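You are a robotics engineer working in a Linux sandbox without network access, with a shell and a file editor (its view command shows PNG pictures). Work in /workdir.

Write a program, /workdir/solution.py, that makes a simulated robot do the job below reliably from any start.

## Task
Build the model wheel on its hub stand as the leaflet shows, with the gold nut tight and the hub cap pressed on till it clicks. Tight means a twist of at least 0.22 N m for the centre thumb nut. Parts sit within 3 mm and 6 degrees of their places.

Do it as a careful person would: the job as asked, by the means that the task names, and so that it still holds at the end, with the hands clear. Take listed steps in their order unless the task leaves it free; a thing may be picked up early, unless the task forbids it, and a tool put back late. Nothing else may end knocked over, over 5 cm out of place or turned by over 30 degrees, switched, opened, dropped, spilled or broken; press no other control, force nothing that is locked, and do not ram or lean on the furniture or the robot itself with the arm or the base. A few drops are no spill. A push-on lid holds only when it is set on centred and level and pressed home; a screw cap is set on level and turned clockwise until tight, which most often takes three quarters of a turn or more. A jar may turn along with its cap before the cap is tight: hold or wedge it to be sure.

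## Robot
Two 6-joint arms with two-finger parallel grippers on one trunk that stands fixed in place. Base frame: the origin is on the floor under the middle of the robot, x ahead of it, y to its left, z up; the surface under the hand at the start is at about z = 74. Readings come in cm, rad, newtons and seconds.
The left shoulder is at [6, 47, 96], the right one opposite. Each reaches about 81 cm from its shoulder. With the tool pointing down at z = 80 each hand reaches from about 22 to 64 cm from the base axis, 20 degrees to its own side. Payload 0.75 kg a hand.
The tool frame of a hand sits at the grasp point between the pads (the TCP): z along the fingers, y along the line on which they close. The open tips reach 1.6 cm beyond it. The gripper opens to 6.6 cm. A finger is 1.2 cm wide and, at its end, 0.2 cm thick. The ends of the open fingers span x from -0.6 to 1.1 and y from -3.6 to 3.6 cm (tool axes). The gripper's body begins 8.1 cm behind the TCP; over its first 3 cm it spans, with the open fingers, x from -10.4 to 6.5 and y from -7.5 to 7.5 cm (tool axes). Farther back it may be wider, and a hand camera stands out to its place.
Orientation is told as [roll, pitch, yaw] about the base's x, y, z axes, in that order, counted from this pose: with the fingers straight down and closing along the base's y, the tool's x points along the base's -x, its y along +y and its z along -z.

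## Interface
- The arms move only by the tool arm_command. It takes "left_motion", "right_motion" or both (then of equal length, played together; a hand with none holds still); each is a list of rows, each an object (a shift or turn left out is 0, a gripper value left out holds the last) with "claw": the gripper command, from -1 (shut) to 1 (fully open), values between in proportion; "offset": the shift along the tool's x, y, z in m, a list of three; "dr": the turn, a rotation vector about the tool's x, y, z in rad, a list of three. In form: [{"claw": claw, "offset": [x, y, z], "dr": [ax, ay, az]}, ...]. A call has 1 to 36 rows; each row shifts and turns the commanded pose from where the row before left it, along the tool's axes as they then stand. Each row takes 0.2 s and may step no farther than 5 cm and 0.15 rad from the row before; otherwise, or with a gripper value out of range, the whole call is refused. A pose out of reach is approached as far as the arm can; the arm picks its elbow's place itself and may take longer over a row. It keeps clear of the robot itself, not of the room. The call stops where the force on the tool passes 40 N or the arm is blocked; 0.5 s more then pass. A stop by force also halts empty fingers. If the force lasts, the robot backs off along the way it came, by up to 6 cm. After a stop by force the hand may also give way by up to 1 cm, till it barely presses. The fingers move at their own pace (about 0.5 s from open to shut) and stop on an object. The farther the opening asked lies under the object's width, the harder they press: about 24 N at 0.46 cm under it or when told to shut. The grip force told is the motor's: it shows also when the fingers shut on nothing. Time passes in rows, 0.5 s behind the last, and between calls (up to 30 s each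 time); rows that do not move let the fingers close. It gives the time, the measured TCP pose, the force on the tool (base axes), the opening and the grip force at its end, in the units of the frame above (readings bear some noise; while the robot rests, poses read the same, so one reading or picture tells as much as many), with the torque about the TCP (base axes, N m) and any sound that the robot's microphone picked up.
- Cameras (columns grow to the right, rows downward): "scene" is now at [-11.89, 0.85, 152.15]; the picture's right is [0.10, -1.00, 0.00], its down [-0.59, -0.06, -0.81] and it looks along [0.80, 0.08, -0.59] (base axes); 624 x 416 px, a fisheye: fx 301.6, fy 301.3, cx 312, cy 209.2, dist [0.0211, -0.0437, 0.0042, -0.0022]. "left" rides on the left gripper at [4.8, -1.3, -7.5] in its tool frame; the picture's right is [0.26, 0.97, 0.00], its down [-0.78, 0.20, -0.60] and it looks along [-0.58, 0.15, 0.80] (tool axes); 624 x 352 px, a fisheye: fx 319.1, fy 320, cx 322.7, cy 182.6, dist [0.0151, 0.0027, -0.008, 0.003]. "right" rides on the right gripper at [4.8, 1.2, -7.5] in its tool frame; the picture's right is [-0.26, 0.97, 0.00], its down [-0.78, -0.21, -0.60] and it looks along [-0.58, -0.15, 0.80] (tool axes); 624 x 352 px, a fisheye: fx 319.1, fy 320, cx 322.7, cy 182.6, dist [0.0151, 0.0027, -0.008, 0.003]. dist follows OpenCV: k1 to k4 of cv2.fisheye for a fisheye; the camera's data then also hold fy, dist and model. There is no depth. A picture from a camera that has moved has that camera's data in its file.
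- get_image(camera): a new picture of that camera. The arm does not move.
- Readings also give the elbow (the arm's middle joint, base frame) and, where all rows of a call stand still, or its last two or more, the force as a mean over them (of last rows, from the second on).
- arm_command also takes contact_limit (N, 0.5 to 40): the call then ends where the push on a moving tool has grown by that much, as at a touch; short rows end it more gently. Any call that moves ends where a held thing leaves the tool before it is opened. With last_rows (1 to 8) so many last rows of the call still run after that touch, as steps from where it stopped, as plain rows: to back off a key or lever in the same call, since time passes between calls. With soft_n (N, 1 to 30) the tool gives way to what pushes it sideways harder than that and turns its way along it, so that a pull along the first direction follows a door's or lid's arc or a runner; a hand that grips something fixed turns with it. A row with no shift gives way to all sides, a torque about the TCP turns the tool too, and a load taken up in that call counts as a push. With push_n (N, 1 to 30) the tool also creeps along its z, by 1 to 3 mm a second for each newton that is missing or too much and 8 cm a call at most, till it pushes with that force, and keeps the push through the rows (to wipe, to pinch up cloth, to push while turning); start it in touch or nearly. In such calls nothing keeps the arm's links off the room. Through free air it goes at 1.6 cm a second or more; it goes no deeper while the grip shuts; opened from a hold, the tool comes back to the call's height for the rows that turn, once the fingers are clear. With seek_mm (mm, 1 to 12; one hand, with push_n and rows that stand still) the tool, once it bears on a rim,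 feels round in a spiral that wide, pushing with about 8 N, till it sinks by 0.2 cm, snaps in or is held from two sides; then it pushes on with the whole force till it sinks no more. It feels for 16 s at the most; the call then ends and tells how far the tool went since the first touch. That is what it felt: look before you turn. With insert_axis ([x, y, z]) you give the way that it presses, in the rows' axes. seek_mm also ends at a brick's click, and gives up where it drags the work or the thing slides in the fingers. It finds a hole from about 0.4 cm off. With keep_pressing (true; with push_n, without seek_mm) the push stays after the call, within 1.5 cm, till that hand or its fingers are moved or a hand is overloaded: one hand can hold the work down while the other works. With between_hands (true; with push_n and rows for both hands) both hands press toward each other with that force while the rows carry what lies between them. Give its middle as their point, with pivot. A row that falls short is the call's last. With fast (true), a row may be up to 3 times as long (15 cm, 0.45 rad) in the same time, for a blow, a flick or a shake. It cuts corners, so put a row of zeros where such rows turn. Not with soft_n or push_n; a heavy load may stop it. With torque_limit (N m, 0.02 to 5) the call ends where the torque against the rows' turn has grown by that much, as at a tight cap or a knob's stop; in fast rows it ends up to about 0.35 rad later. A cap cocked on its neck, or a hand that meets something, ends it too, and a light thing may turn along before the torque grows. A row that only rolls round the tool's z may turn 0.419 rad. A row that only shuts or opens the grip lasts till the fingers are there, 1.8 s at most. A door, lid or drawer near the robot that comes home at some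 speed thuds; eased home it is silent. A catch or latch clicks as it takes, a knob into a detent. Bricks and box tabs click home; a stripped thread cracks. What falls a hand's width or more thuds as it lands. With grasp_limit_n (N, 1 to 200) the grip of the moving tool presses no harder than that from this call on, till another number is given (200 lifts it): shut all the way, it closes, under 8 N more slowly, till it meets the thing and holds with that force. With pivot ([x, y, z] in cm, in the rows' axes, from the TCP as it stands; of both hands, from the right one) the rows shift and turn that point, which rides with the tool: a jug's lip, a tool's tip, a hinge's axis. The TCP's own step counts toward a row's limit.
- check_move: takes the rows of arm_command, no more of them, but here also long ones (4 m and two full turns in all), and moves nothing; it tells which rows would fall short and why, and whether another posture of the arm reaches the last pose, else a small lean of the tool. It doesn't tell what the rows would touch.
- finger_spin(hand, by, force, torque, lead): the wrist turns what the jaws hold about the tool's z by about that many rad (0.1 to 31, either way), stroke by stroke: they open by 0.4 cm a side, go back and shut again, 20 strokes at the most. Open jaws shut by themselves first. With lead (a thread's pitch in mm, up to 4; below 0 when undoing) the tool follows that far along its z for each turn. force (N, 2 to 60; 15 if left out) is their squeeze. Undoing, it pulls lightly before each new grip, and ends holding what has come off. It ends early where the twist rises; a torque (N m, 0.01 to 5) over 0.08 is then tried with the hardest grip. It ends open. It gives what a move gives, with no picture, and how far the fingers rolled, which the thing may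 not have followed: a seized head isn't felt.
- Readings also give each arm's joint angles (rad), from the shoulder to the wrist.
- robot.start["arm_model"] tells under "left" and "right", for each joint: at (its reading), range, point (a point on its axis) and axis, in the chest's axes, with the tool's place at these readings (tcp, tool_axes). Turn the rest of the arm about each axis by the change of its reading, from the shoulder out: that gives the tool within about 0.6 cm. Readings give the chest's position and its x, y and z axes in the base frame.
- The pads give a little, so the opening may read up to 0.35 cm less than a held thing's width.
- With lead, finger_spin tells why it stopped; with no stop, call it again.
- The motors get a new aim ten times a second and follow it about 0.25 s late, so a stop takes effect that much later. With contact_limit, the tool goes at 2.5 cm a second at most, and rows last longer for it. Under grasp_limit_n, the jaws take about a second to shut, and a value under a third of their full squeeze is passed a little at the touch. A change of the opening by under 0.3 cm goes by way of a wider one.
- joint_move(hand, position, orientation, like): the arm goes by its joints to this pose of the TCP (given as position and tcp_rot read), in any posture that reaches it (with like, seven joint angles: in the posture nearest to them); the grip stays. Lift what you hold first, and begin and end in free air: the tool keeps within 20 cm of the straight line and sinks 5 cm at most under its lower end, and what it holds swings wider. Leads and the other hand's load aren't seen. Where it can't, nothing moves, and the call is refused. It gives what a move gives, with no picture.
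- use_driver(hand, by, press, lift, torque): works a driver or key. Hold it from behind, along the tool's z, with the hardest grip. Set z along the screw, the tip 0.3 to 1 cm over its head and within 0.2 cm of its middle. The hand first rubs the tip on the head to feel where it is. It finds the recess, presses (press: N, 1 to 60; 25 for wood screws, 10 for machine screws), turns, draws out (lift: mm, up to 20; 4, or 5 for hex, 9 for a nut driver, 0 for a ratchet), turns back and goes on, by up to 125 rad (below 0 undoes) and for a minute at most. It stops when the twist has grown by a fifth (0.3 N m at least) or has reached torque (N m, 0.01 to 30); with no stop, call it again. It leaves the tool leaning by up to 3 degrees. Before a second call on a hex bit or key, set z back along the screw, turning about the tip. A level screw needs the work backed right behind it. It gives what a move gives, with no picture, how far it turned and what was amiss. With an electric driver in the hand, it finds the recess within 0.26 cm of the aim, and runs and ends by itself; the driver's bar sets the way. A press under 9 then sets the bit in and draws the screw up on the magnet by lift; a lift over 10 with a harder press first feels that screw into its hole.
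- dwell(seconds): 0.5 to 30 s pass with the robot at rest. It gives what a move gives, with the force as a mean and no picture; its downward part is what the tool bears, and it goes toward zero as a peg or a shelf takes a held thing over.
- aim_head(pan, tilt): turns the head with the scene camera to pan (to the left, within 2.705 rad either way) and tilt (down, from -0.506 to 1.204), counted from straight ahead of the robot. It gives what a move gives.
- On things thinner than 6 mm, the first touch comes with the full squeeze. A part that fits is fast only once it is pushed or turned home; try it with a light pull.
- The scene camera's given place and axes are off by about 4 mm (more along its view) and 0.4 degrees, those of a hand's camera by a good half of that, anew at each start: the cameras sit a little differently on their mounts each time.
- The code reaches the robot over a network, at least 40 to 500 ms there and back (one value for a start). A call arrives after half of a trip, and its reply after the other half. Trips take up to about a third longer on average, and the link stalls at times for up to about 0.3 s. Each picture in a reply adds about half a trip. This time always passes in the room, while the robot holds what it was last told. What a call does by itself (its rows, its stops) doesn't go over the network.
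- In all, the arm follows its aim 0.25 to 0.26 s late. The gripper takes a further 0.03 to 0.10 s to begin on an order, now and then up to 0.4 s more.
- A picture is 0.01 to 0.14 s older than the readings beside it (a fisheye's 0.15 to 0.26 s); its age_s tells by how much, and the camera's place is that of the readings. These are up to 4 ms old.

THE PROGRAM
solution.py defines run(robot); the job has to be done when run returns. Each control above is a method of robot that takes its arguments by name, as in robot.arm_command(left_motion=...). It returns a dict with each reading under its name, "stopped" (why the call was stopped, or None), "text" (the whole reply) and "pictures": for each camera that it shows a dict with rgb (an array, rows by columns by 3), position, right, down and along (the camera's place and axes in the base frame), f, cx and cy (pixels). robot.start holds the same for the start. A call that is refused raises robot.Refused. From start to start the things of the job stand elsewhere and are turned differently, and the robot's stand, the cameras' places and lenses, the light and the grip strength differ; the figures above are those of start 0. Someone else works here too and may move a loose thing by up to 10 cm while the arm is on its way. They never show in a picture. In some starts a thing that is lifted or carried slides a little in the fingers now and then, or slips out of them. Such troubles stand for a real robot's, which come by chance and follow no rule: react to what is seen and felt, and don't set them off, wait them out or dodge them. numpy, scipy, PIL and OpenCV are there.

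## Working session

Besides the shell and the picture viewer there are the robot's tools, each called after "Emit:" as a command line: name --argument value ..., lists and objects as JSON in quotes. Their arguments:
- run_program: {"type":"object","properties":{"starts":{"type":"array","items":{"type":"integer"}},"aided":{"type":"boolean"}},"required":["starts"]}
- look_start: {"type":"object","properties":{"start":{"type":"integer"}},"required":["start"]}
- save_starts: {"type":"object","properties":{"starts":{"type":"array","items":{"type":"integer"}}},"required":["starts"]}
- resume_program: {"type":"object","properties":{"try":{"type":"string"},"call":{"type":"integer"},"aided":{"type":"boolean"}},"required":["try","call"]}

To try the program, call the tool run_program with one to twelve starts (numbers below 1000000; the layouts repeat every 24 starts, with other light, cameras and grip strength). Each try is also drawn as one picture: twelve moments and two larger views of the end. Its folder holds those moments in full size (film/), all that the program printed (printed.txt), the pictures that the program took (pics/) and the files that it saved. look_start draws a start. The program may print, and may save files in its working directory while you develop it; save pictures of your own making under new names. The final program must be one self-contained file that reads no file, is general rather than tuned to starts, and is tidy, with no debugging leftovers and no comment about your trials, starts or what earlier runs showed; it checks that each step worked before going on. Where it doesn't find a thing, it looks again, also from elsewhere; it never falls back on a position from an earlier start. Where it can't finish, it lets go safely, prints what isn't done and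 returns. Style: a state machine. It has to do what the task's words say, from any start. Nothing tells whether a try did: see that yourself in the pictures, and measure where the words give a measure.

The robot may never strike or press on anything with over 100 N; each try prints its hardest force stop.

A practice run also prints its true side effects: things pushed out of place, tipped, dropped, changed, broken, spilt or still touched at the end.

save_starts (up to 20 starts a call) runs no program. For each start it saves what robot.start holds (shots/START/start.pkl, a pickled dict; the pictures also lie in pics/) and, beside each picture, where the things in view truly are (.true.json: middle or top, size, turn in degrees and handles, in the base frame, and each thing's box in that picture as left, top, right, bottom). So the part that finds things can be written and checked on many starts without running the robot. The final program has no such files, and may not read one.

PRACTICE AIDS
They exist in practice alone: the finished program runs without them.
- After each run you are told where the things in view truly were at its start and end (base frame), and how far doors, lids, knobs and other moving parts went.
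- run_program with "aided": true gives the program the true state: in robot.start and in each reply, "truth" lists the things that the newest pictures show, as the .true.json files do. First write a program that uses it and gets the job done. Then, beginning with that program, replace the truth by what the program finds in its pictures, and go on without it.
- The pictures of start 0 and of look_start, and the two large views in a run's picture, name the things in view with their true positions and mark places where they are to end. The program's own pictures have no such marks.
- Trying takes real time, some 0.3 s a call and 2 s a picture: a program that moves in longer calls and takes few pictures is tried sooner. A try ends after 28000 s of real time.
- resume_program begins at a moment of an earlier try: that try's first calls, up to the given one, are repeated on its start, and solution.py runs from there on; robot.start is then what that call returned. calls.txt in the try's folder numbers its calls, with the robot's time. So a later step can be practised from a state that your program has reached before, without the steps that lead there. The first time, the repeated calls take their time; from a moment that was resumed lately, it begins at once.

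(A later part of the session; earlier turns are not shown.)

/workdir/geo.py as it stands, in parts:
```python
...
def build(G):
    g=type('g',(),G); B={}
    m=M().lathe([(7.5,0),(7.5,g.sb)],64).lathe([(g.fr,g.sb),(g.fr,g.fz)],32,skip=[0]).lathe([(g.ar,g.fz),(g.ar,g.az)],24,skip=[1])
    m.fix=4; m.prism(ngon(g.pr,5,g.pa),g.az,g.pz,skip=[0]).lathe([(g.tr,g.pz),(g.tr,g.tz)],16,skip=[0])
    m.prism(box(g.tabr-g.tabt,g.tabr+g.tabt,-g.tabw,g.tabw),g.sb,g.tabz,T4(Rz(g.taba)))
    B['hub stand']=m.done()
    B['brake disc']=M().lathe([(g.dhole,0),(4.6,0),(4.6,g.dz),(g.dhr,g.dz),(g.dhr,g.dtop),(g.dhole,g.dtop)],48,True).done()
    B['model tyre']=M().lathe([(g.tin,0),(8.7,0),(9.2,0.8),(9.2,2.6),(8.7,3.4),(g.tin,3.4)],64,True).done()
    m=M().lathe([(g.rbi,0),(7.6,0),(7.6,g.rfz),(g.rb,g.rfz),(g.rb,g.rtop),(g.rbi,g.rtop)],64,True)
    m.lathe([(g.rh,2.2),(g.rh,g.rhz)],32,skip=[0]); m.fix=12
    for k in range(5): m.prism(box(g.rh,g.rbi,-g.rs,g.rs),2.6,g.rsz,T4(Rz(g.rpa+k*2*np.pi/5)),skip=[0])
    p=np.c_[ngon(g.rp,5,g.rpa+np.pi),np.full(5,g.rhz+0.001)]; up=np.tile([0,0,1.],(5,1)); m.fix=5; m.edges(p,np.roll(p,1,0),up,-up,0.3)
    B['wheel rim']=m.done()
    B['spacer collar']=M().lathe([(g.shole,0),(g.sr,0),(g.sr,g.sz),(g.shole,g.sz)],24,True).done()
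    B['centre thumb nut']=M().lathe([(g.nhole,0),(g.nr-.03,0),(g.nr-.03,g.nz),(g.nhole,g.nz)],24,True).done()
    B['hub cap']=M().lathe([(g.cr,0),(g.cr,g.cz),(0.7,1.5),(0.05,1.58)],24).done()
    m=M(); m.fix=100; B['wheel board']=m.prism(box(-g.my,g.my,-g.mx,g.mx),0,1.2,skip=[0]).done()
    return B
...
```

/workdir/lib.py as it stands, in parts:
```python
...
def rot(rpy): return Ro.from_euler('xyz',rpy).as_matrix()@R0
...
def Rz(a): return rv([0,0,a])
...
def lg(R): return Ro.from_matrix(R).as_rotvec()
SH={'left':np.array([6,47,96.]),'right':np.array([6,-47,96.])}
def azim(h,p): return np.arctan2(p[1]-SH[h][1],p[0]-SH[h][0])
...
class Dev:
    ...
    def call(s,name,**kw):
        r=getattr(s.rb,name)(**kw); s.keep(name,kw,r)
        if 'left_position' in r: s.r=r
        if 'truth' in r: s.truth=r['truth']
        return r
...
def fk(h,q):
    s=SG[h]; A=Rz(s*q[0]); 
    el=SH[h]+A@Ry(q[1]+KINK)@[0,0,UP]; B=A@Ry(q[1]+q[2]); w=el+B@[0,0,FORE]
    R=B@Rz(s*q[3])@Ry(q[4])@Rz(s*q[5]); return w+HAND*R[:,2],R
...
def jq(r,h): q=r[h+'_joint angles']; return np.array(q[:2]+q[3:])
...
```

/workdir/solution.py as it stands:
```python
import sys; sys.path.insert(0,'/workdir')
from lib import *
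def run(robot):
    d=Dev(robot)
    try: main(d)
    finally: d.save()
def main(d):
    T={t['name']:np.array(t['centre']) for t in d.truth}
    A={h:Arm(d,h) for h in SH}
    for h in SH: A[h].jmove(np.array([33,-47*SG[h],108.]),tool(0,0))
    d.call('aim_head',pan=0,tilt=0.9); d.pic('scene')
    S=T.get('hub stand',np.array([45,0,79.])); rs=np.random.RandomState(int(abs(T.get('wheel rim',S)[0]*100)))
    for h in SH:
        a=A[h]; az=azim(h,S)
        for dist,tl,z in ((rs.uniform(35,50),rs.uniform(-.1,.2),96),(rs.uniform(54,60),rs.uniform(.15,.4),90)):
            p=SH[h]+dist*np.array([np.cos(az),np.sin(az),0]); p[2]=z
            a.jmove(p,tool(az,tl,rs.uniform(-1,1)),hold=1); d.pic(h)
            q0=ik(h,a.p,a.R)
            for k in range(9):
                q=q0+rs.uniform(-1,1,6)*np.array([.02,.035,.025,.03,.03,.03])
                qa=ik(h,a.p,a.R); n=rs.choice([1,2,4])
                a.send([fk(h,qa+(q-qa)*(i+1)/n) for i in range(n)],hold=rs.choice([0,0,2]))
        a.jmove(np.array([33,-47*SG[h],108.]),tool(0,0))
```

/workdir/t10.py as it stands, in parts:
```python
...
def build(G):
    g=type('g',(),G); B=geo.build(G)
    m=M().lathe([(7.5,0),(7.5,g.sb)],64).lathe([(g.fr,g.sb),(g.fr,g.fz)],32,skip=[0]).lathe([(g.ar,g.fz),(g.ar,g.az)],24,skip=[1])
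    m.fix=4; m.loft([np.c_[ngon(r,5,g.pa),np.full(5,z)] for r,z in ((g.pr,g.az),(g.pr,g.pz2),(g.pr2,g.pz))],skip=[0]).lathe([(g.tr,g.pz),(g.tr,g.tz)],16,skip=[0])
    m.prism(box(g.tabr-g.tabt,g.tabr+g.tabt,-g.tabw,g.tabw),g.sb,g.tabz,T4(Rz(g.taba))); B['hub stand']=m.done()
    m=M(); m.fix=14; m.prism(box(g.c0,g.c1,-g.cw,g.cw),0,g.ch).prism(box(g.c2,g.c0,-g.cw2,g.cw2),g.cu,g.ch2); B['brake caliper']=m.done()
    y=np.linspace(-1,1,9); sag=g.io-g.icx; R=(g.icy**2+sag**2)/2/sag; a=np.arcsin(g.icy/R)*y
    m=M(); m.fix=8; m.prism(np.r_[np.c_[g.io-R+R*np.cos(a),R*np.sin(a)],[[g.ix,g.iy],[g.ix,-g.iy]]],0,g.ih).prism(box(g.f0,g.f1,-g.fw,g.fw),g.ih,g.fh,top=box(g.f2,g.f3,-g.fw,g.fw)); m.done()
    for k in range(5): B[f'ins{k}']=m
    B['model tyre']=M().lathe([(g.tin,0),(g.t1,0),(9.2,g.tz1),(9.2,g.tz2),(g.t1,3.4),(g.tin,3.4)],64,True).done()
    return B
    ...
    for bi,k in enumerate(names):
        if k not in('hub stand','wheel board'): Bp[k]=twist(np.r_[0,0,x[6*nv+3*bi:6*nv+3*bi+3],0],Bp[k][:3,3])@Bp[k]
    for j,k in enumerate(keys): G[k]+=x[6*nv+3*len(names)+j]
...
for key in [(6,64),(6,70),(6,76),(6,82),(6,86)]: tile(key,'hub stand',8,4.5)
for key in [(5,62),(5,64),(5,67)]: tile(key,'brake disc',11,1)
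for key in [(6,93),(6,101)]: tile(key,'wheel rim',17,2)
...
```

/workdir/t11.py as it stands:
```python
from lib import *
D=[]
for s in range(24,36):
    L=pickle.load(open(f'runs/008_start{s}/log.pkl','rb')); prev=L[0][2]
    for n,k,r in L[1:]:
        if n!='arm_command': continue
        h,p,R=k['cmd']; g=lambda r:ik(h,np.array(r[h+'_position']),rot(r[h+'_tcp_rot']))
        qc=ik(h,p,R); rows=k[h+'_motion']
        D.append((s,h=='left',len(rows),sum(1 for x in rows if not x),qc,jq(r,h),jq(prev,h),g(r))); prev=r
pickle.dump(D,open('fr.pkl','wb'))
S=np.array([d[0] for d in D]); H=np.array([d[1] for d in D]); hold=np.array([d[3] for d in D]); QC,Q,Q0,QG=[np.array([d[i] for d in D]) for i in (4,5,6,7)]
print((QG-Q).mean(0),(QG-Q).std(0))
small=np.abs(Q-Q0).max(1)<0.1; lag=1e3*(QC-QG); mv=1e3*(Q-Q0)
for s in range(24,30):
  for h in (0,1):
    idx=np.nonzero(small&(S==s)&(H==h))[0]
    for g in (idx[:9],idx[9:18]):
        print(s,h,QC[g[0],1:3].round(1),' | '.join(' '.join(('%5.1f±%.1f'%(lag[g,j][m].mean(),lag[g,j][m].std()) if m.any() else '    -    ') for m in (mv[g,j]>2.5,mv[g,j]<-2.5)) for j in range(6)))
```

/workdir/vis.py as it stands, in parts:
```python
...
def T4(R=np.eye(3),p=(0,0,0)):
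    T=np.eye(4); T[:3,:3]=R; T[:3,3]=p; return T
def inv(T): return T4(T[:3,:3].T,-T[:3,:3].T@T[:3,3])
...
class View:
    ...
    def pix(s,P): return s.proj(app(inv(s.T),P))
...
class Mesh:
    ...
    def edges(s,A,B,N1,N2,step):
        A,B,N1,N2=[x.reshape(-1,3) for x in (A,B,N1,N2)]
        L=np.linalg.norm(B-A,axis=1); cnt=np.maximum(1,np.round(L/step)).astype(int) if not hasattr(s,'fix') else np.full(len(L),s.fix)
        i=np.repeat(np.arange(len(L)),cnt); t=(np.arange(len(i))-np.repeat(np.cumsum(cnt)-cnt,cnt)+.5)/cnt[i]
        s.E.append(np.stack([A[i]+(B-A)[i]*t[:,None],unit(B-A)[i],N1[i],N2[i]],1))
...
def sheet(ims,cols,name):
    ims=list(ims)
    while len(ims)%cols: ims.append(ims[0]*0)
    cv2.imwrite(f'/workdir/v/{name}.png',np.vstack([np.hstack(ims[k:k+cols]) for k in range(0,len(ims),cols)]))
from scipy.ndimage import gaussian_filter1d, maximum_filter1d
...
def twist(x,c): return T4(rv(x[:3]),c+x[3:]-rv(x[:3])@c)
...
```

```bash
cd /workdir && sed -i '/^for s in range(24,30)/,$d' t11.py && cat >> t11.py <<'E'
lag2=1e3*(QC-Q); dc=1e3*(QC-np.roll(QC,1,0))
for s,h in ((24,0),(26,1)):
    idx=np.nonzero(small&(S==s)&(H==h))[0]
    for i in idx: print(D[i][2]-D[i][3],D[i][3],' | '.join('%4.0f %4.0f %5.1f'%(dc[i,j],mv[i,j],lag2[i,j]) for j in range(6)))
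    print()
E
python t11.py
```

```text
[-2.31575694e-05 -4.78864503e-04  1.00924464e-03  6.95875966e-05
 -1.18007703e-03  7.33554678e-04] [0.00068425 0.00080989 0.00117878 0.00102577 0.00115498 0.00111917]
4 2   12    0   2.2 |  -27    2 -15.9 |   -3  -22   4.3 |  -13  -11   1.0 |  -10   -5  -5.9 |   21   15   2.9
4 0   -9    0  -6.5 |   -4    0 -19.6 |    2    0   6.6 |   41   37   5.1 |   34   28   0.2 |  -30  -24  -2.8
2 0   -6  -10  -2.7 |   63   33  10.4 |   21   26   1.3 |  -19  -13  -0.8 |  -51  -45  -5.3 |   -8   -7  -3.8
2 2    3    1  -1.0 |  -12    2  -3.2 |  -39  -33  -4.9 |   18   11   6.3 |   38   35  -2.2 |   -7   -9  -2.1
4 0  -11  -10  -2.2 |  -17    0 -20.5 |   21    7   9.1 |   -7   -2   1.2 |  -21  -16  -6.9 |   47   42   2.8
1 0   10    3   5.3 |  -37  -30 -27.7 |   13    7  14.7 |  -42  -40  -0.6 |   19   16  -3.7 |  -42  -35  -4.1
2 2    7   11   1.5 |   19    0  -8.9 |  -14    1   0.1 |    4   -2   5.3 |  -28  -23  -8.3 |   29   19   5.7
2 0  -11   -2  -7.1 |   41   28   4.3 |  -20  -19  -1.3 |    9    7   7.4 |   41   33   0.2 |   -1    4   1.0
1 2   -0   -3  -4.3 |  -35  -10 -20.9 |    2   -2   2.2 |   34   35   6.2 |  -38  -31  -6.5 |  -31  -26  -3.9
2 2   -1    0  -2.5 |   26   23   0.6 |   -9    1   3.1 |  -20  -17   3.5 |  -28  -28 -11.7 |    7   -7   2.9
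2 0  -12  -12  -2.7 |  -56  -25 -30.8 |   31   23  10.7 |    0    0   3.7 |    4    0  -8.1 |   -0    3  -0.4
1 2    2    0  -0.6 |    1   -2 -27.8 |  -42  -31  -0.8 |   34   33   5.1 |    3    0  -5.4 |   14    7   6.3
4 0   26   23   2.1 |   51   20   3.2 |    2   -2   3.0 |  -31  -26   0.0 |    7    7  -5.1 |  -20  -14   0.7
1 0    1    0   3.1 |    3    1   5.5 |    1    0   3.7 |    8    0   8.2 |   23   11   7.3 |   11    9   3.1
4 2  -28  -25   0.4 |  -54  -15 -33.2 |    4    0   7.7 |  -11   -2  -1.0 |  -30  -12 -10.6 |   18   16   5.3
2 0   14   13   1.1 |   53   17   2.6 |   23   16  15.0 |   41   29  11.5 |    7    1  -4.4 |  -45  -35  -5.0
1 0    2    0   2.7 |  -14    2 -13.3 |  -13   -4   6.1 |    6    9   8.2 |   -7    4 -15.5 |   -2   -9   1.6
4 0    9   10   2.0 |  -18   -2 -29.3 |   -5   -2   3.3 |  -44  -35  -1.0 |   40   21   3.3 |    6    9  -1.3

4 0   13    7   1.4 |   34   36   4.1 |  -22  -25  -2.9 |   18   12   8.0 |  -24  -19  -9.1 |   -6   -7  -3.4
4 0    4    2   3.8 |  -47  -26 -17.0 |   -1   -3  -1.3 |  -37  -26  -3.0 |   31   21   1.3 |   15    7   5.0
2 2   -2    2  -0.6 |  -12  -10 -19.3 |   45   33  11.1 |   36   26   7.3 |  -29  -19  -8.5 |   -5    3  -3.2
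2 2  -23  -19  -4.2 |   13   -2  -4.2 |  -12    2  -3.3 |   -7   -1   1.6 |   48   36   3.6 |  -10   -8  -4.9
4 2   16   12   0.0 |  -15   -2 -16.9 |  -15  -11  -7.3 |  -20  -21   2.7 |  -19  -14  -1.1 |   -2   -6  -1.3
1 0  -25  -21  -4.1 |   52   26   9.6 |   26   14   4.4 |   29   22   9.9 |   -0   -3   1.4 |   -5    0  -6.2
1 0   22   16   1.5 |   -5    4   0.2 |    0    0   4.6 |    4    7   6.9 |    1    5  -2.1 |    6   -3   2.9
1 0   -6   -2  -2.2 |  -22  -11 -10.7 |  -22   -5 -12.7 |   -6    0   1.3 |   -5  -10   2.5 |   24   19   7.8
1 0    9    3   3.8 |   30    9  10.7 |   -6   -7 -11.6 |  -24  -20  -3.0 |  -10   -7  -0.4 |  -29  -17  -4.1
4 0    4    0   1.0 |   32   32  -1.6 |  -19  -20   7.3 |    0    2   5.0 |    8    7  -9.6 |   -7  -14   0.6
2 2  -14  -13  -0.4 |  -12    0 -14.0 |   27   32   2.0 |   -6   -4   2.6 |   15    9  -3.1 |   33   31   2.2
1 0   12    9   2.9 |  -13   -6 -20.7 |  -11    0  -9.4 |    3    0   5.7 |   -7  -12   2.1 |  -27  -21  -3.4
2 0   18   19   1.6 |   24    0   3.2 |   15    1   4.4 |   -8   -7   5.1 |   13   15  -0.2 |  -21  -22  -2.5
1 0  -22  -19  -0.9 |   -1    2  -0.1 |   12    0  16.8 |  -18  -14   0.8 |  -28  -12 -16.5 |   50   42   5.8
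1 0   -1    0  -2.1 |  -43  -16 -26.6 |  -26   -5  -3.9 |   53   44  10.2 |  -13  -23  -6.7 |  -28  -20  -2.4
4 0   -5   -5  -2.0 |   -4    0 -30.1 |   -0  -15  11.0 |    1    9   2.1 |  -12   -8 -10.9 |   23   16   4.2
1 2   -4   -2  -3.7 |    1   -1 -28.0 |   -6    0   4.6 |  -16  -16   2.0 |   30   22  -2.9 |  -25  -17  -3.9
2 0   21   16   1.4 |   43   12   2.5 |   11    1  14.1 |    1   -2   5.3 |   21   21  -3.1 |   28   19   5.2
```

```bash
cd /workdir && sed -i '/^lag2/,$d' t11.py && cat >> t11.py <<'E'
from scipy.optimize import least_squares
groups=[]
for s in range(24,36):
  for h in (0,1):
    idx=np.nonzero(small&(S==s)&(H==h))[0]; groups+=[idx[:9],idx[9:18]]
QP=np.roll(QG,1,0); QCP=np.roll(QC,1,0)
RES=np.zeros_like(Q); 
for j in range(6):
    def res(x,out=None):
        r=[]
        for g,c in zip(groups,x[3:]):
            b=x[0]+x[1]*np.sin(QC[g,1]+.2); e=1e3*(QC[g,j]-QP[g,j])-c
            pred=np.sign(e)*np.maximum(abs(e)-b,0)*x[2]; r.append(1e3*(QG-QP)[g,j]-pred)
        return np.concatenate(r)
    x0=np.r_[[2,12,5,3,3,3][j],0,1,[lag[g,j].mean() for g in groups]]
    s=least_squares(res,x0); RES[np.concatenate(groups),j]=s.fun
    c=s.x[3:]; A=np.c_[np.ones(len(c)),[np.sin(QC[g[0],1]+.2) for g in groups]]; k=np.linalg.lstsq(A,c,rcond=None)[0]
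    print(j,s.x[:3].round(2),'rms',s.fun.std().round(2),'centre',k.round(1),(c-A@k).std().round(1))
I=np.concatenate(groups); print(np.corrcoef(RES[I].T).round(2))
E_=[]
for i in I:
    h='left' if H[i] else 'right'; p0,Ra=fk(h,QG[i]); p1,Rb=fk(h,QG[i]-RES[i]/1e3); az=azim(h,p0); E_.append(np.r_[Rz(-az)@(p1-p0)*10,np.degrees(Rz(-az)@lg(Rb@Ra.T))])
E_=np.array(E_); print(E_.std(0).round(2))
n=np.array([d[2]-d[3] for d in D])
for a in (1,2,4):
    for b in (0,2): m=(n[I]==a)&(hold[I]==b); print(a,b,E_[m].std(0).round(2),(RES[I][m]*np.sign(mv[I][m])).mean(0).round(1))
r=RES[I].reshape(-1,9,6); print('lag1 corr',[np.corrcoef(r[:,1:,j].ravel(),r[:,:-1,j].ravel())[0,1].round(2) for j in range(6)])
E
python t11.py
```

```text
[-2.31575694e-05 -4.78864503e-04  1.00924464e-03  6.95875966e-05
 -1.18007703e-03  7.33554678e-04] [0.00068425 0.00080989 0.00117878 0.00102577 0.00115498 0.00111917]
0 [ 3.64 -1.15  1.07] rms 1.54 centre [-0.8  1.2] 1.1
1 [7.95 9.52 0.97] rms 1.94 centre [  4.7 -20.8] 2.5
2 [5.57 0.16 0.93] rms 3.39 centre [-7.6 14.9] 2.7
3 [1.46 0.14 0.94] rms 2.42 centre [0.5 0.2] 3.8
4 [ 1.72 -0.95  0.9 ] rms 3.17 centre [  6.2 -13.9] 2.4
5 [0.59 1.53 0.96] rms 2.96 centre [-1.1  1.5] 2.3
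[[ 1.   -0.01  0.05 -0.51 -0.04  0.52]
 [-0.01  1.   -0.52 -0.01  0.44 -0.02]
 [ 0.05 -0.52  1.   -0.04 -0.63  0.06]
 [-0.51 -0.01 -0.04  1.   -0.02 -0.54]
 [-0.04  0.44 -0.63 -0.02  1.   -0.01]
 [ 0.52 -0.02  0.06 -0.54 -0.01  1.  ]]
[0.7  0.65 1.01 0.12 0.18 0.13]
1 0 [0.72 0.66 0.96 0.11 0.19 0.13] [ 0.1  0.  -0.1 -0.   0.  -0. ]
1 2 [0.77 0.73 0.97 0.1  0.17 0.12] [0.3 0.7 0.9 0.5 0.2 0.1]
2 0 [0.69 0.63 1.   0.12 0.19 0.12] [0.2 0.1 0.3 0.  0.4 0. ]
2 2 [0.72 0.61 1.04 0.12 0.18 0.12] [0.4 0.6 0.5 0.5 0.7 1.4]
4 0 [0.7  0.62 1.13 0.12 0.18 0.16] [-0.3  0.2  0.9 -0.1  0.3  0.3]
4 2 [0.58 0.58 0.79 0.12 0.16 0.12] [-0.   0.3  1.2  0.8  0.2  0.4]
lag1 corr [np.float64(-0.09), np.float64(-0.07), np.float64(-0.09), np.float64(-0.24), np.float64(-0.15), np.float64(-0.23)]
```

```bash
cd /workdir
cat > t12.py <<'E'
from geo import *
from lib import *
ims=[]
for s in (24,27,30,33):
    L=pickle.load(open(f'runs/008_start{s}/log.pkl','rb')); v=View(L[4][2]['pictures']['scene'])
    X,Y=np.meshgrid(np.arange(95,15,-.25),np.arange(70,-70,-.25),indexing='ij'); uv=v.pix(np.stack([X,Y,X*0+75.5],-1)).astype(np.float32)
    im=cv2.remap(v.img,uv[...,0],uv[...,1],cv2.INTER_LINEAR); mat=np.median(im[(X>35)&(X<62)&(abs(Y)<40)],0); print(mat)
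    f=np.log((im+6)/(mat+6)); a=f[...,0]-f[...,1]; b=f[...,2]-f[...,1]
    ims+=[im[...,::-1].astype(np.uint8),cv2.cvtColor(np.clip(128+400*a,0,255).astype(np.uint8),cv2.COLOR_GRAY2BGR),cv2.cvtColor(np.clip(128+400*b,0,255).astype(np.uint8),cv2.COLOR_GRAY2BGR)]
sheet(ims,3,'a')
L=pickle.load(open('runs/008_start24/log.pkl','rb')); D=[]
for i,(n,k,r) in enumerate(L):
    if n=='get_image' and k['camera']!='scene':
        h=k['camera']; p=L[i-1][2]; X=inv(T4(rot(p[h+'_tcp_rot']),p[h+'_position']))@View(r['pictures'][h]).read; print(h,X[:3,3].round(3),lg(X[:3,:3]).round(4))
E
python t12.py
```

```text
[85.29442  94.645584 87.0583  ]
[113.45407 132.33438 129.43098]
[ 94.10404 100.87854  90.75516]
[79.141975 89.3318   83.985344]
left [ 4.768 -1.281 -7.619] [-0.5423 -0.4172  1.2661]
left [ 4.756 -1.288 -7.587] [-0.545  -0.4176  1.2662]
right [ 4.771  1.283 -7.48 ] [-0.4508 -0.5816  1.7603]
right [ 4.808  1.315 -7.359] [-0.4499 -0.5842  1.7604]
```

View /workdir/v/a.png

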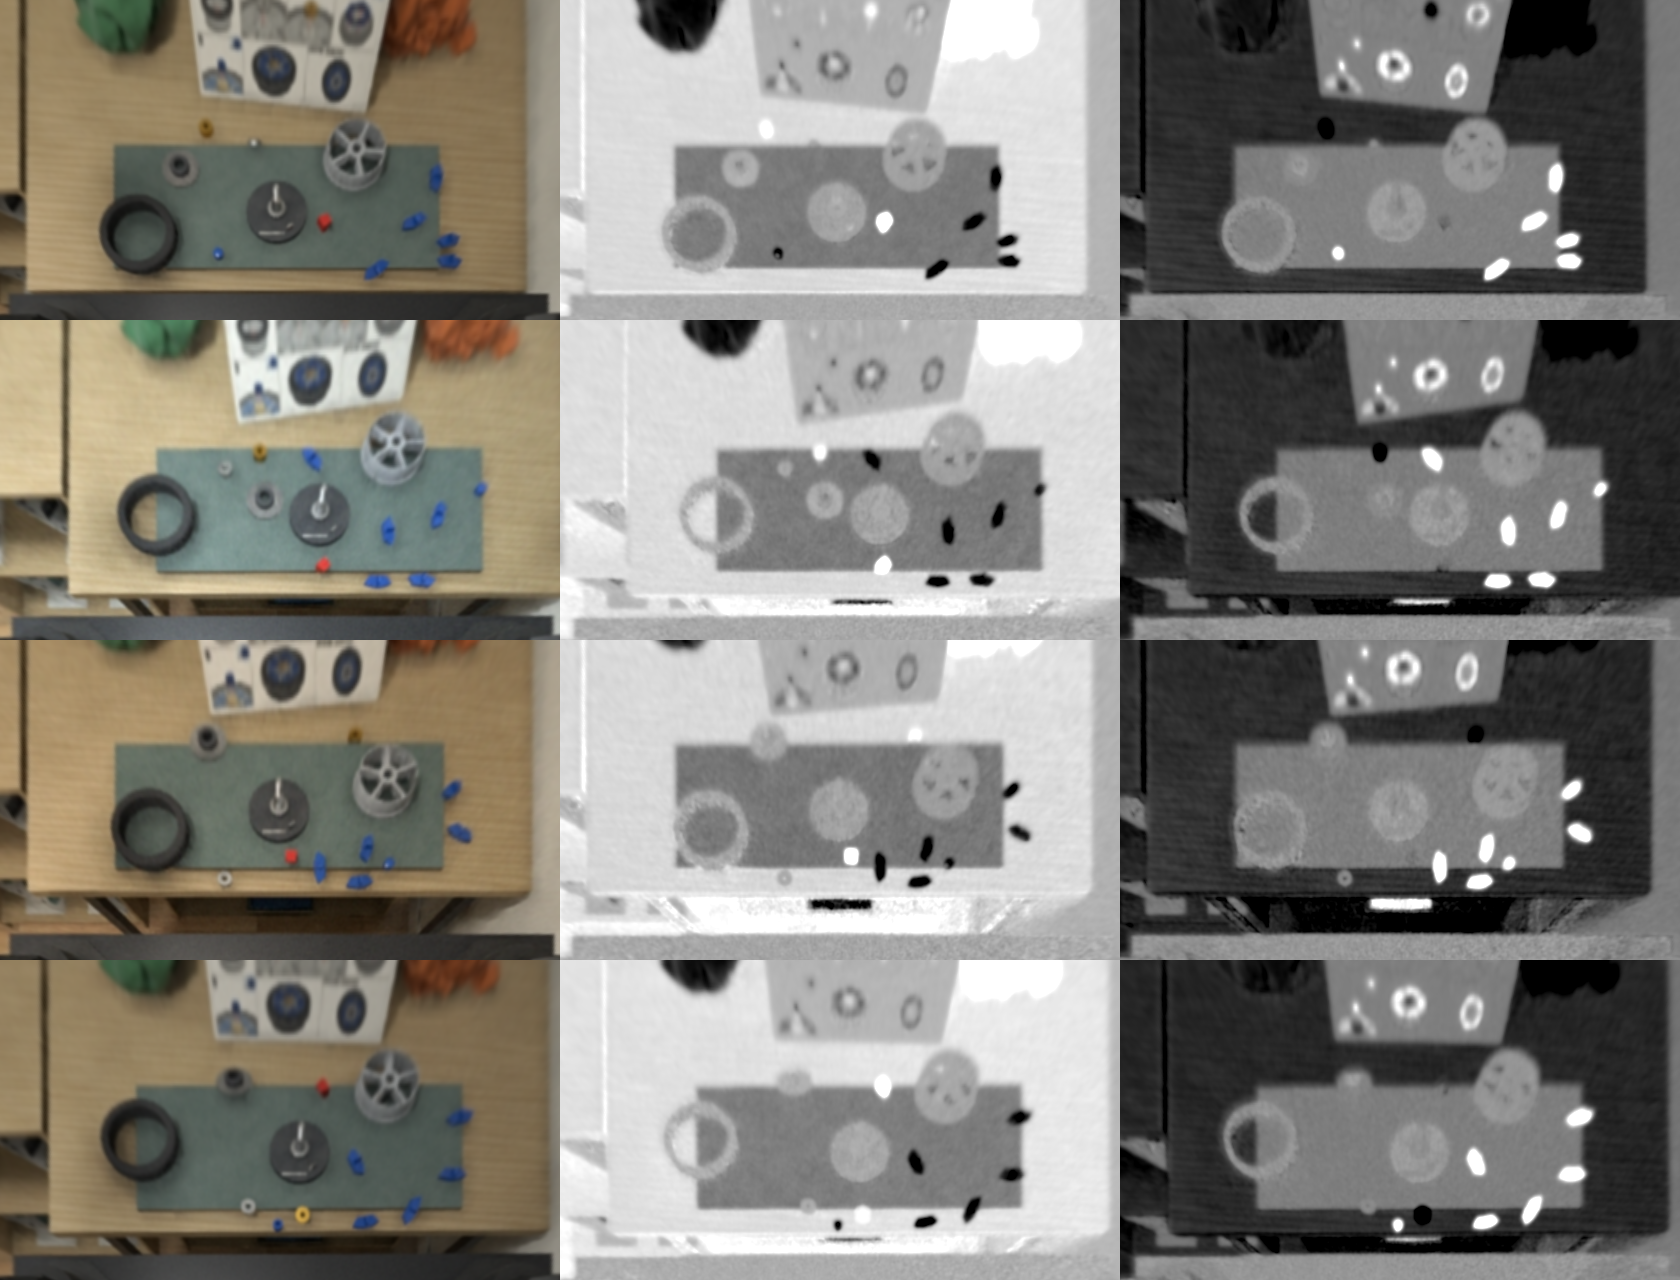

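```bash
cd /workdir && cat > t13.py <<'E'
from geo import *
from lib import *
for h in SH:
    D=[]
    for run in [f'008_start{s}' for s in range(24,36)]+['006_start8','005_start8','007_start9','007_start10']:
        L=pickle.load(open(f'runs/{run}/log.pkl','rb'))
        for i,(n,k,r) in enumerate(L):
            if n=='get_image' and k['camera']==h:
                p=L[i-1][2]; D.append((T4(rot(p[h+'_tcp_rot']),p[h+'_position']),View(r['pictures'][h]).read,T4(*fk(h,jq(p,h))[::-1])))
    def st(a,b):
        X=[inv(d[a])@d[b] for d in D]; m=Ro.from_matrix([x[:3,:3] for x in X]).mean()
        return np.mean([x[:3,3] for x in X],0).round(3),m.as_rotvec().round(4),np.std([x[:3,3] for x in X],0).round(3),np.std([lg(m.as_matrix().T@x[:3,:3]) for x in X],0).round(4)
    print(h,len(D),'tool-cam',*st(0,1),'\n joints-cam',*st(2,1),'\n tool-joints',*st(0,2))
E
python t13.py
```

```text
left 41 tool-cam [ 4.746 -1.248 -7.618] [-0.5442 -0.4184  1.2643] [0.032 0.03  0.019] [0.0017 0.0015 0.0011] 
 joints-cam [ 4.746 -1.256 -7.617] [-0.5451 -0.4189  1.2633] [0.035 0.036 0.034] [0.0021 0.0013 0.0014] 
 tool-joints [0.007 0.004 0.004] [0.0001 0.001  0.0009] [0.026 0.032 0.029] [0.0009 0.0011 0.0011]
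right 89 tool-cam [ 4.793  1.251 -7.473] [-0.4492 -0.5822  1.7591] [0.04  0.038 0.026] [0.0012 0.0013 0.0016] 
 joints-cam [ 4.792  1.256 -7.466] [-0.4499 -0.5829  1.7595] [0.044 0.046 0.039] [0.0014 0.0013 0.0018] 
 tool-joints [ 0.007 -0.004 -0.003] [ 0.0001  0.0008 -0.0005] [0.034 0.03  0.033] [0.0009 0.0012 0.001 ]
```

```bash
mkdir -p /workdir/src && cd /workdir/src && cat > a_base.py <<'E'
"""Build the model wheel on its hub stand.

The program keeps a model of the table (parts, arms and cameras, with their uncertainty), corrects it by
matching the parts' edges in every picture, and works through the leaflet as a state machine.
Lengths are in cm, angles in rad, poses are 4 x 4 matrices and twists are (turn, shift).
"""
import cv2
import numpy as np
from scipy.ndimage import gaussian_filter1d, maximum_filter1d
from scipy.spatial import ConvexHull
from scipy.spatial.transform import Rotation

PI = np.pi
UP = np.array([0.0, 0.0, 1.0])
HANDS = ("left", "right")
TABLE_Z, MAT_Z = 74.0, 75.2
MAT_HALF = np.array([15.5, 41.0])


# ---------------------------------------------------------------------------------------------- poses

def norm(v):
    return np.linalg.norm(v, axis=-1)


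def unit(v):
    return v / np.maximum(norm(v), 1e-12)[..., None]


def wrap(angle, period=2 * PI):
    return (angle + period / 2) % period - period / 2


def pose(rotation=np.eye(3), position=(0, 0, 0)):
    T = np.eye(4)
    T[:3, :3], T[:3, 3] = rotation, position
    return T


def shift(x=0.0, y=0.0, z=0.0):
    return pose(position=(x, y, z))


def spin(axis, angle):
    """Turns about one of the coordinate axes; the angle may be an array."""
    T = np.zeros(np.shape(angle) + (4, 4)) + np.eye(4)
    i, j = (axis + 1) % 3, (axis + 2) % 3
    T[..., i, i] = T[..., j, j] = np.cos(angle)
    T[..., j, i], T[..., i, j] = np.sin(angle), -np.sin(angle)
    return T


def rx(angle):
    return spin(0, angle)


def ry(angle):
    return spin(1, angle)


def rz(angle):
    return spin(2, angle)


def inverse(T):
    return np.linalg.inv(T)


def apply(T, points):
    return np.asarray(points) @ np.swapaxes(T[..., :3, :3], -1, -2) + (T[:3, 3] if T.ndim == 2 else T[:, None, :3, 3])


def twisted(twist):
    return pose(cv2.Rodrigues(np.array(twist[:3], float))[0], twist[3:])


def twist_of(T):
    return np.r_[Rotation.from_matrix(T[:3, :3]).as_rotvec(), T[:3, 3]]


def blend(A, B, share):
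    return A @ twisted(share * twist_of(inverse(A) @ B))


def adjoint(T):
    A = np.zeros((6, 6))
    A[:3, :3] = A[3:, 3:] = T[:3, :3]
    A[3:, :3] = np.cross(T[:3, 3], T[:3, :3], axisb=0, axisc=0)
    return A


def aligning(a, b):
    """The smallest turn that takes direction a to direction b."""
    axis = np.cross(a, b)
    return twisted(np.r_[unit(axis) * np.arctan2(norm(axis), np.dot(a, b)), 0, 0, 0])


def turned_about(point, turn, T):
    return shift(*point) @ turn @ shift(*-np.asarray(point)) @ T


def angle_between(a, b):
    return np.arccos(np.clip(np.sum(unit(a) * unit(b), -1), -1, 1))


def sigmas(turn, move):
    return np.r_[np.broadcast_to(turn, 3), np.broadcast_to(move, 3)]


# ----------------------------------------------------------------------------------------- kinematics

UPPER_ARM, FOREARM, HAND_LENGTH, KINK = 30.59, 30.0, 19.97, 0.1962
SHOULDER = {"left": np.array([6.0, 47.0, 96.0]), "right": np.array([6.0, -47.0, 96.0])}
FINGERS_DOWN = ry(PI)


def chain(hand, q):
    """The frames of the six joints and, last, of the tool."""
    frames = [shift(*SHOULDER[hand]) @ rz(q[..., 0])]
    for step in (ry(q[..., 1]), shift(z=UPPER_ARM) @ ry(q[..., 2]), shift(z=FOREARM) @ rz(q[..., 3]),
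                 ry(q[..., 4]), rz(q[..., 5]), shift(z=HAND_LENGTH)):
        frames.append(frames[-1] @ step)
    return frames


def forward(hand, q):
    return chain(hand, q)[-1]


def joints_for(hand, T):
    """Joint angles for tool poses; the elbow's bend is 0 where a pose is out of reach."""
    wrist = T[..., :3, 3] - HAND_LENGTH * T[..., :3, 2] - SHOULDER[hand]
    waist = np.arctan2(wrist[..., 1], wrist[..., 0])
    bend = np.arccos(np.clip((norm(wrist) ** 2 - UPPER_ARM ** 2 - FOREARM ** 2) / (2 * UPPER_ARM * FOREARM), -1, 1))
    lift = (np.arctan2(norm(wrist[..., :2]), wrist[..., 2])
            - np.arctan2(FOREARM * np.sin(bend), UPPER_ARM + FOREARM * np.cos(bend)))
    M = ry(-lift - bend) @ rz(-waist) @ T
    return np.stack([waist, lift, bend, np.arctan2(M[..., 1, 2], M[..., 0, 2]),
                     np.arccos(np.clip(M[..., 2, 2], -1, 1)), np.arctan2(M[..., 2, 1], -M[..., 2, 0])], -1)


def strain(q):
    """How awkward postures are; infinite near the joints' ends and near singular postures."""
    room = np.stack([q[..., 2] - 0.36, 2.6 - q[..., 2], q[..., 4] - 0.3, 2.1 - q[..., 4], 1.35 - q[..., 1],
                     2.85 - abs(q[..., 5]), 1.7 - abs(q[..., 3]), 1.5 - abs(q[..., 0])], -1)
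    cost = (np.maximum(0.3 - room, 0) ** 2).sum(-1) * 12 + 0.03 * q[..., 5] ** 2 + 0.1 * q[..., 3] ** 2
    return np.where(room.min(-1) < 0, np.inf, cost)


def bearing(hand, point):
    return np.arctan2(point[1] - SHOULDER[hand][1], point[0] - SHOULDER[hand][0])


# --------------------------------------------------------------------------------------------- shapes

GREY, RED, BLUE, GOLD, GREEN, ANY = range(6)


def polygon(radius, corners, start=0.0):
    angles = start + np.arange(corners) * 2 * PI / corners
    return radius * np.c_[np.cos(angles), np.sin(angles)]


def rectangle(x0, x1, y0, y1):
    return np.array([[x0, y0], [x1, y0], [x1, y1], [x0, y1]], float)


def at_height(outline, z):
    return np.c_[outline, np.full(len(outline), z)]


class Shape:
    """A rigid thing: edges to look for, triangles that hide what is behind, and solids to keep clear of."""

    def __init__(self, tone, step):
        self.tone, self.step = tone, step
        self.triangles, self.edges, self.rings, self.hulls = [], [], [], []

    def loft(self, rings, closed=False, skip=()):
        """Adds a skin over rings that run anticlockwise and go up the outside; skip lists rings with no edge."""
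        V = np.array(rings, float)
        A, B = (V, np.roll(V, -1, 0)) if closed else (V[:-1], V[1:])
        A1, B1 = np.roll(A, -1, 1), np.roll(B, -1, 1)
        N = unit(np.cross(B1 - A, B - A1))
        self.triangles += [np.stack(corners, 2).reshape(-1, 3, 3) for corners in ((A, A1, B1), (A, B1, B))]
        below, above = np.roll(N, 1, 0), N
        if not closed:
            ends = []
            for ring in (V[0, ::-1], V[-1]):
                middle, following = ring.mean(0), np.roll(ring, -1, 0)
                self.triangles.append(np.stack([ring, following, np.broadcast_to(middle, ring.shape)], 1))
                ends.append(np.broadcast_to(unit(np.cross(ring - middle, following - middle).sum(0)), V[:1].shape))
            below, above = np.concatenate([ends[0], N]), np.concatenate([N, ends[1]])
        keep = [i for i in range(len(V)) if i not in skip]
        self.add_edges(V[keep], np.roll(V, -1, 1)[keep], below[keep], above[keep])
        self.add_edges(A, B, np.roll(N, 1, 1), N)
        return self

    def add_edges(self, *columns):
        start, end, side_a, side_b = [np.reshape(c, (-1, 3)) for c in columns]
        counts = np.maximum(1, np.round(norm(end - start) / self.step)).astype(int)
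        i = np.repeat(np.arange(len(counts)), counts)
        share = (np.arange(len(i)) - (np.cumsum(counts) - counts)[i] + 0.5) / counts[i]
        self.edges.append(np.stack([start[i] + (end - start)[i] * share[:, None], unit(end - start)[i],
                                    side_a[i], side_b[i]], 1))

    def lathe(self, profile, corners, closed=False, skip=(), solids=None):
        radii, heights = np.array(profile, float).T
        self.rings += solids or [(radii.min() if closed else -radii.max(), radii.max(), heights.min(), heights.max())]
        circle = polygon(np.cos(PI / corners) ** -0.5, corners)
        return self.loft([at_height(circle * r, z) for r, z in profile], closed, skip)

    def block(self, *layers, frame=np.eye(4), skip=()):
        """Adds a convex block from layers of (outline, height)."""
        rings = [apply(frame, at_height(*layer)) for layer in layers]
        self.hulls.append(np.unique(ConvexHull(np.concatenate(rings)).equations.round(4), axis=0))
        return self.loft(rings, skip=skip)

    def done(self):
        self.triangles = np.concatenate(self.triangles)
        self.points, self.along, self.side_a, self.side_b = np.concatenate(self.edges).transpose(1, 0, 2)
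        self.crease = np.sum(self.side_a * self.side_b, 1) < 0.7
        corners = np.unique(self.triangles.reshape(-1, 3).round(3), axis=0)
        self.corners = corners[ConvexHull(corners).vertices]
        self.middle = (corners.min(0) + corners.max(0)) / 2
        self.radius = norm(corners - self.middle).max()
        self.probes = self.points[np.unique(np.round(self.points / max(0.5, self.radius / 7)), axis=0, return_index=True)[1]]
        return self

    def hides(self, eye, points):
        """Which of the points this shape hides from the eye (all in its own frame)."""
        distance = norm(points - eye)
        rays = (points - eye) / distance[:, None]
        hidden = np.zeros(len(points), bool)
        near = np.nonzero(norm(np.cross(rays, self.middle - eye)) < self.radius)[0]
        if len(near):
            a, b, c = (self.triangles - eye).transpose(1, 0, 2)
            normal = np.cross(b - a, c - a)
            front = np.sum(normal * a, 1) < 0
            a, b, c, normal, rays = [v.astype(np.float32) for v in (a[front], b[front], c[front], normal[front], rays[near])]
            hit = (rays @ np.cross(a, b).T < 0) & (rays @ np.cross(b, c).T < 0) & (rays @ np.cross(c, a).T < 0)
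            ray, face = np.nonzero(hit)
            depth = np.sum(normal[face] * a[face], 1) / np.minimum(np.sum(normal[face] * rays[ray], 1), -1e-9)
            hidden[near[ray[depth < distance[near[ray]] - 0.15]]] = True
        return hidden

    def distance(self, points):
        """About how far points in its own frame lie outside this shape."""
        gaps = [(points @ hull[:, :3].T + hull[:, 3]).max(-1) for hull in self.hulls]
        r, z = norm(points[..., :2]), points[..., 2]
        for r0, r1, z0, z1 in self.rings:
            across, height = np.maximum(r0 - r, r - r1), np.maximum(z0 - z, z - z1)
            gaps.append(np.hypot(np.maximum(across, 0), np.maximum(height, 0)) + np.minimum(np.maximum(across, height), 0))
        return np.min(gaps, 0)


FIFTH = 2 * PI / 5
TAB_ANGLE, TAB_RADIUS = -0.3 * PI, 5.5
AXLE_TOP = 8.4


def make_shapes():
    mat = Shape(GREEN, 0.8)
    outline = rectangle(-MAT_HALF[0], MAT_HALF[0], -MAT_HALF[1], MAT_HALF[1])
    mat.block((outline, 0), (outline, MAT_Z - TABLE_Z), skip=[0])

    stand = Shape(GREY, 0.2)
    stand.lathe([(7.5, 0), (7.5, 1.12)], 56).lathe([(2.23, 1.12), (2.23, 2.13)], 28, skip=[0])
    stand.lathe([(1.22, 2.13), (1.22, 3.6)], 20, skip=[1]).lathe([(0.55, 5.05), (0.55, AXLE_TOP - 0.03)], 16, skip=[0])
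    stand.block(*[(polygon(r, 5, PI), z) for r, z in ((1.2, 3.6), (1.2, 4.78), (1.0, 5.05))], skip=[0])
    tab = rectangle(TAB_RADIUS - 0.25, TAB_RADIUS + 0.25, -0.78, 0.78)
    stand.block((tab, 1.12), (tab, 2.17), frame=rz(TAB_ANGLE))

    disc = Shape(GREY, 0.25)
    disc.lathe([(1.28, 0), (4.6, 0), (4.6, 0.54), (2.38, 0.54), (2.38, 1.57), (1.28, 1.57)], 40, closed=True,
               solids=[(1.28, 4.6, 0, 0.6), (1.28, 2.4, 0, 1.6)])

    caliper = Shape(RED, 0.12)
    body, jaw = rectangle(-0.15, 1.25, -1.39, 1.39), rectangle(-1.22, -0.15, -1.18, 1.18)
    caliper.block((body, 0), (body, 2.25)).block((jaw, 1.67), (jaw, 2.29))

    rim = Shape(GREY, 0.25)
    rim.lathe([(6.65, 0), (7.6, 0), (7.6, 0.33), (6.94, 0.33), (6.94, 3.6), (6.65, 3.6)], 56, closed=True,
              solids=[(6.65, 7.6, 0, 0.35), (6.65, 6.95, 0, 3.6)])
    rim.lathe([(2.22, 2.1), (2.22, 3.43)], 28, skip=[0], solids=[(1.0, 2.22, 2.1, 3.45)])
    spoke = rectangle(2.15, 6.65, -0.48, 0.48)
    for k in range(5):
        rim.block((spoke, 2.3), (spoke, 3.27), frame=rz(k * FIFTH), skip=[0])
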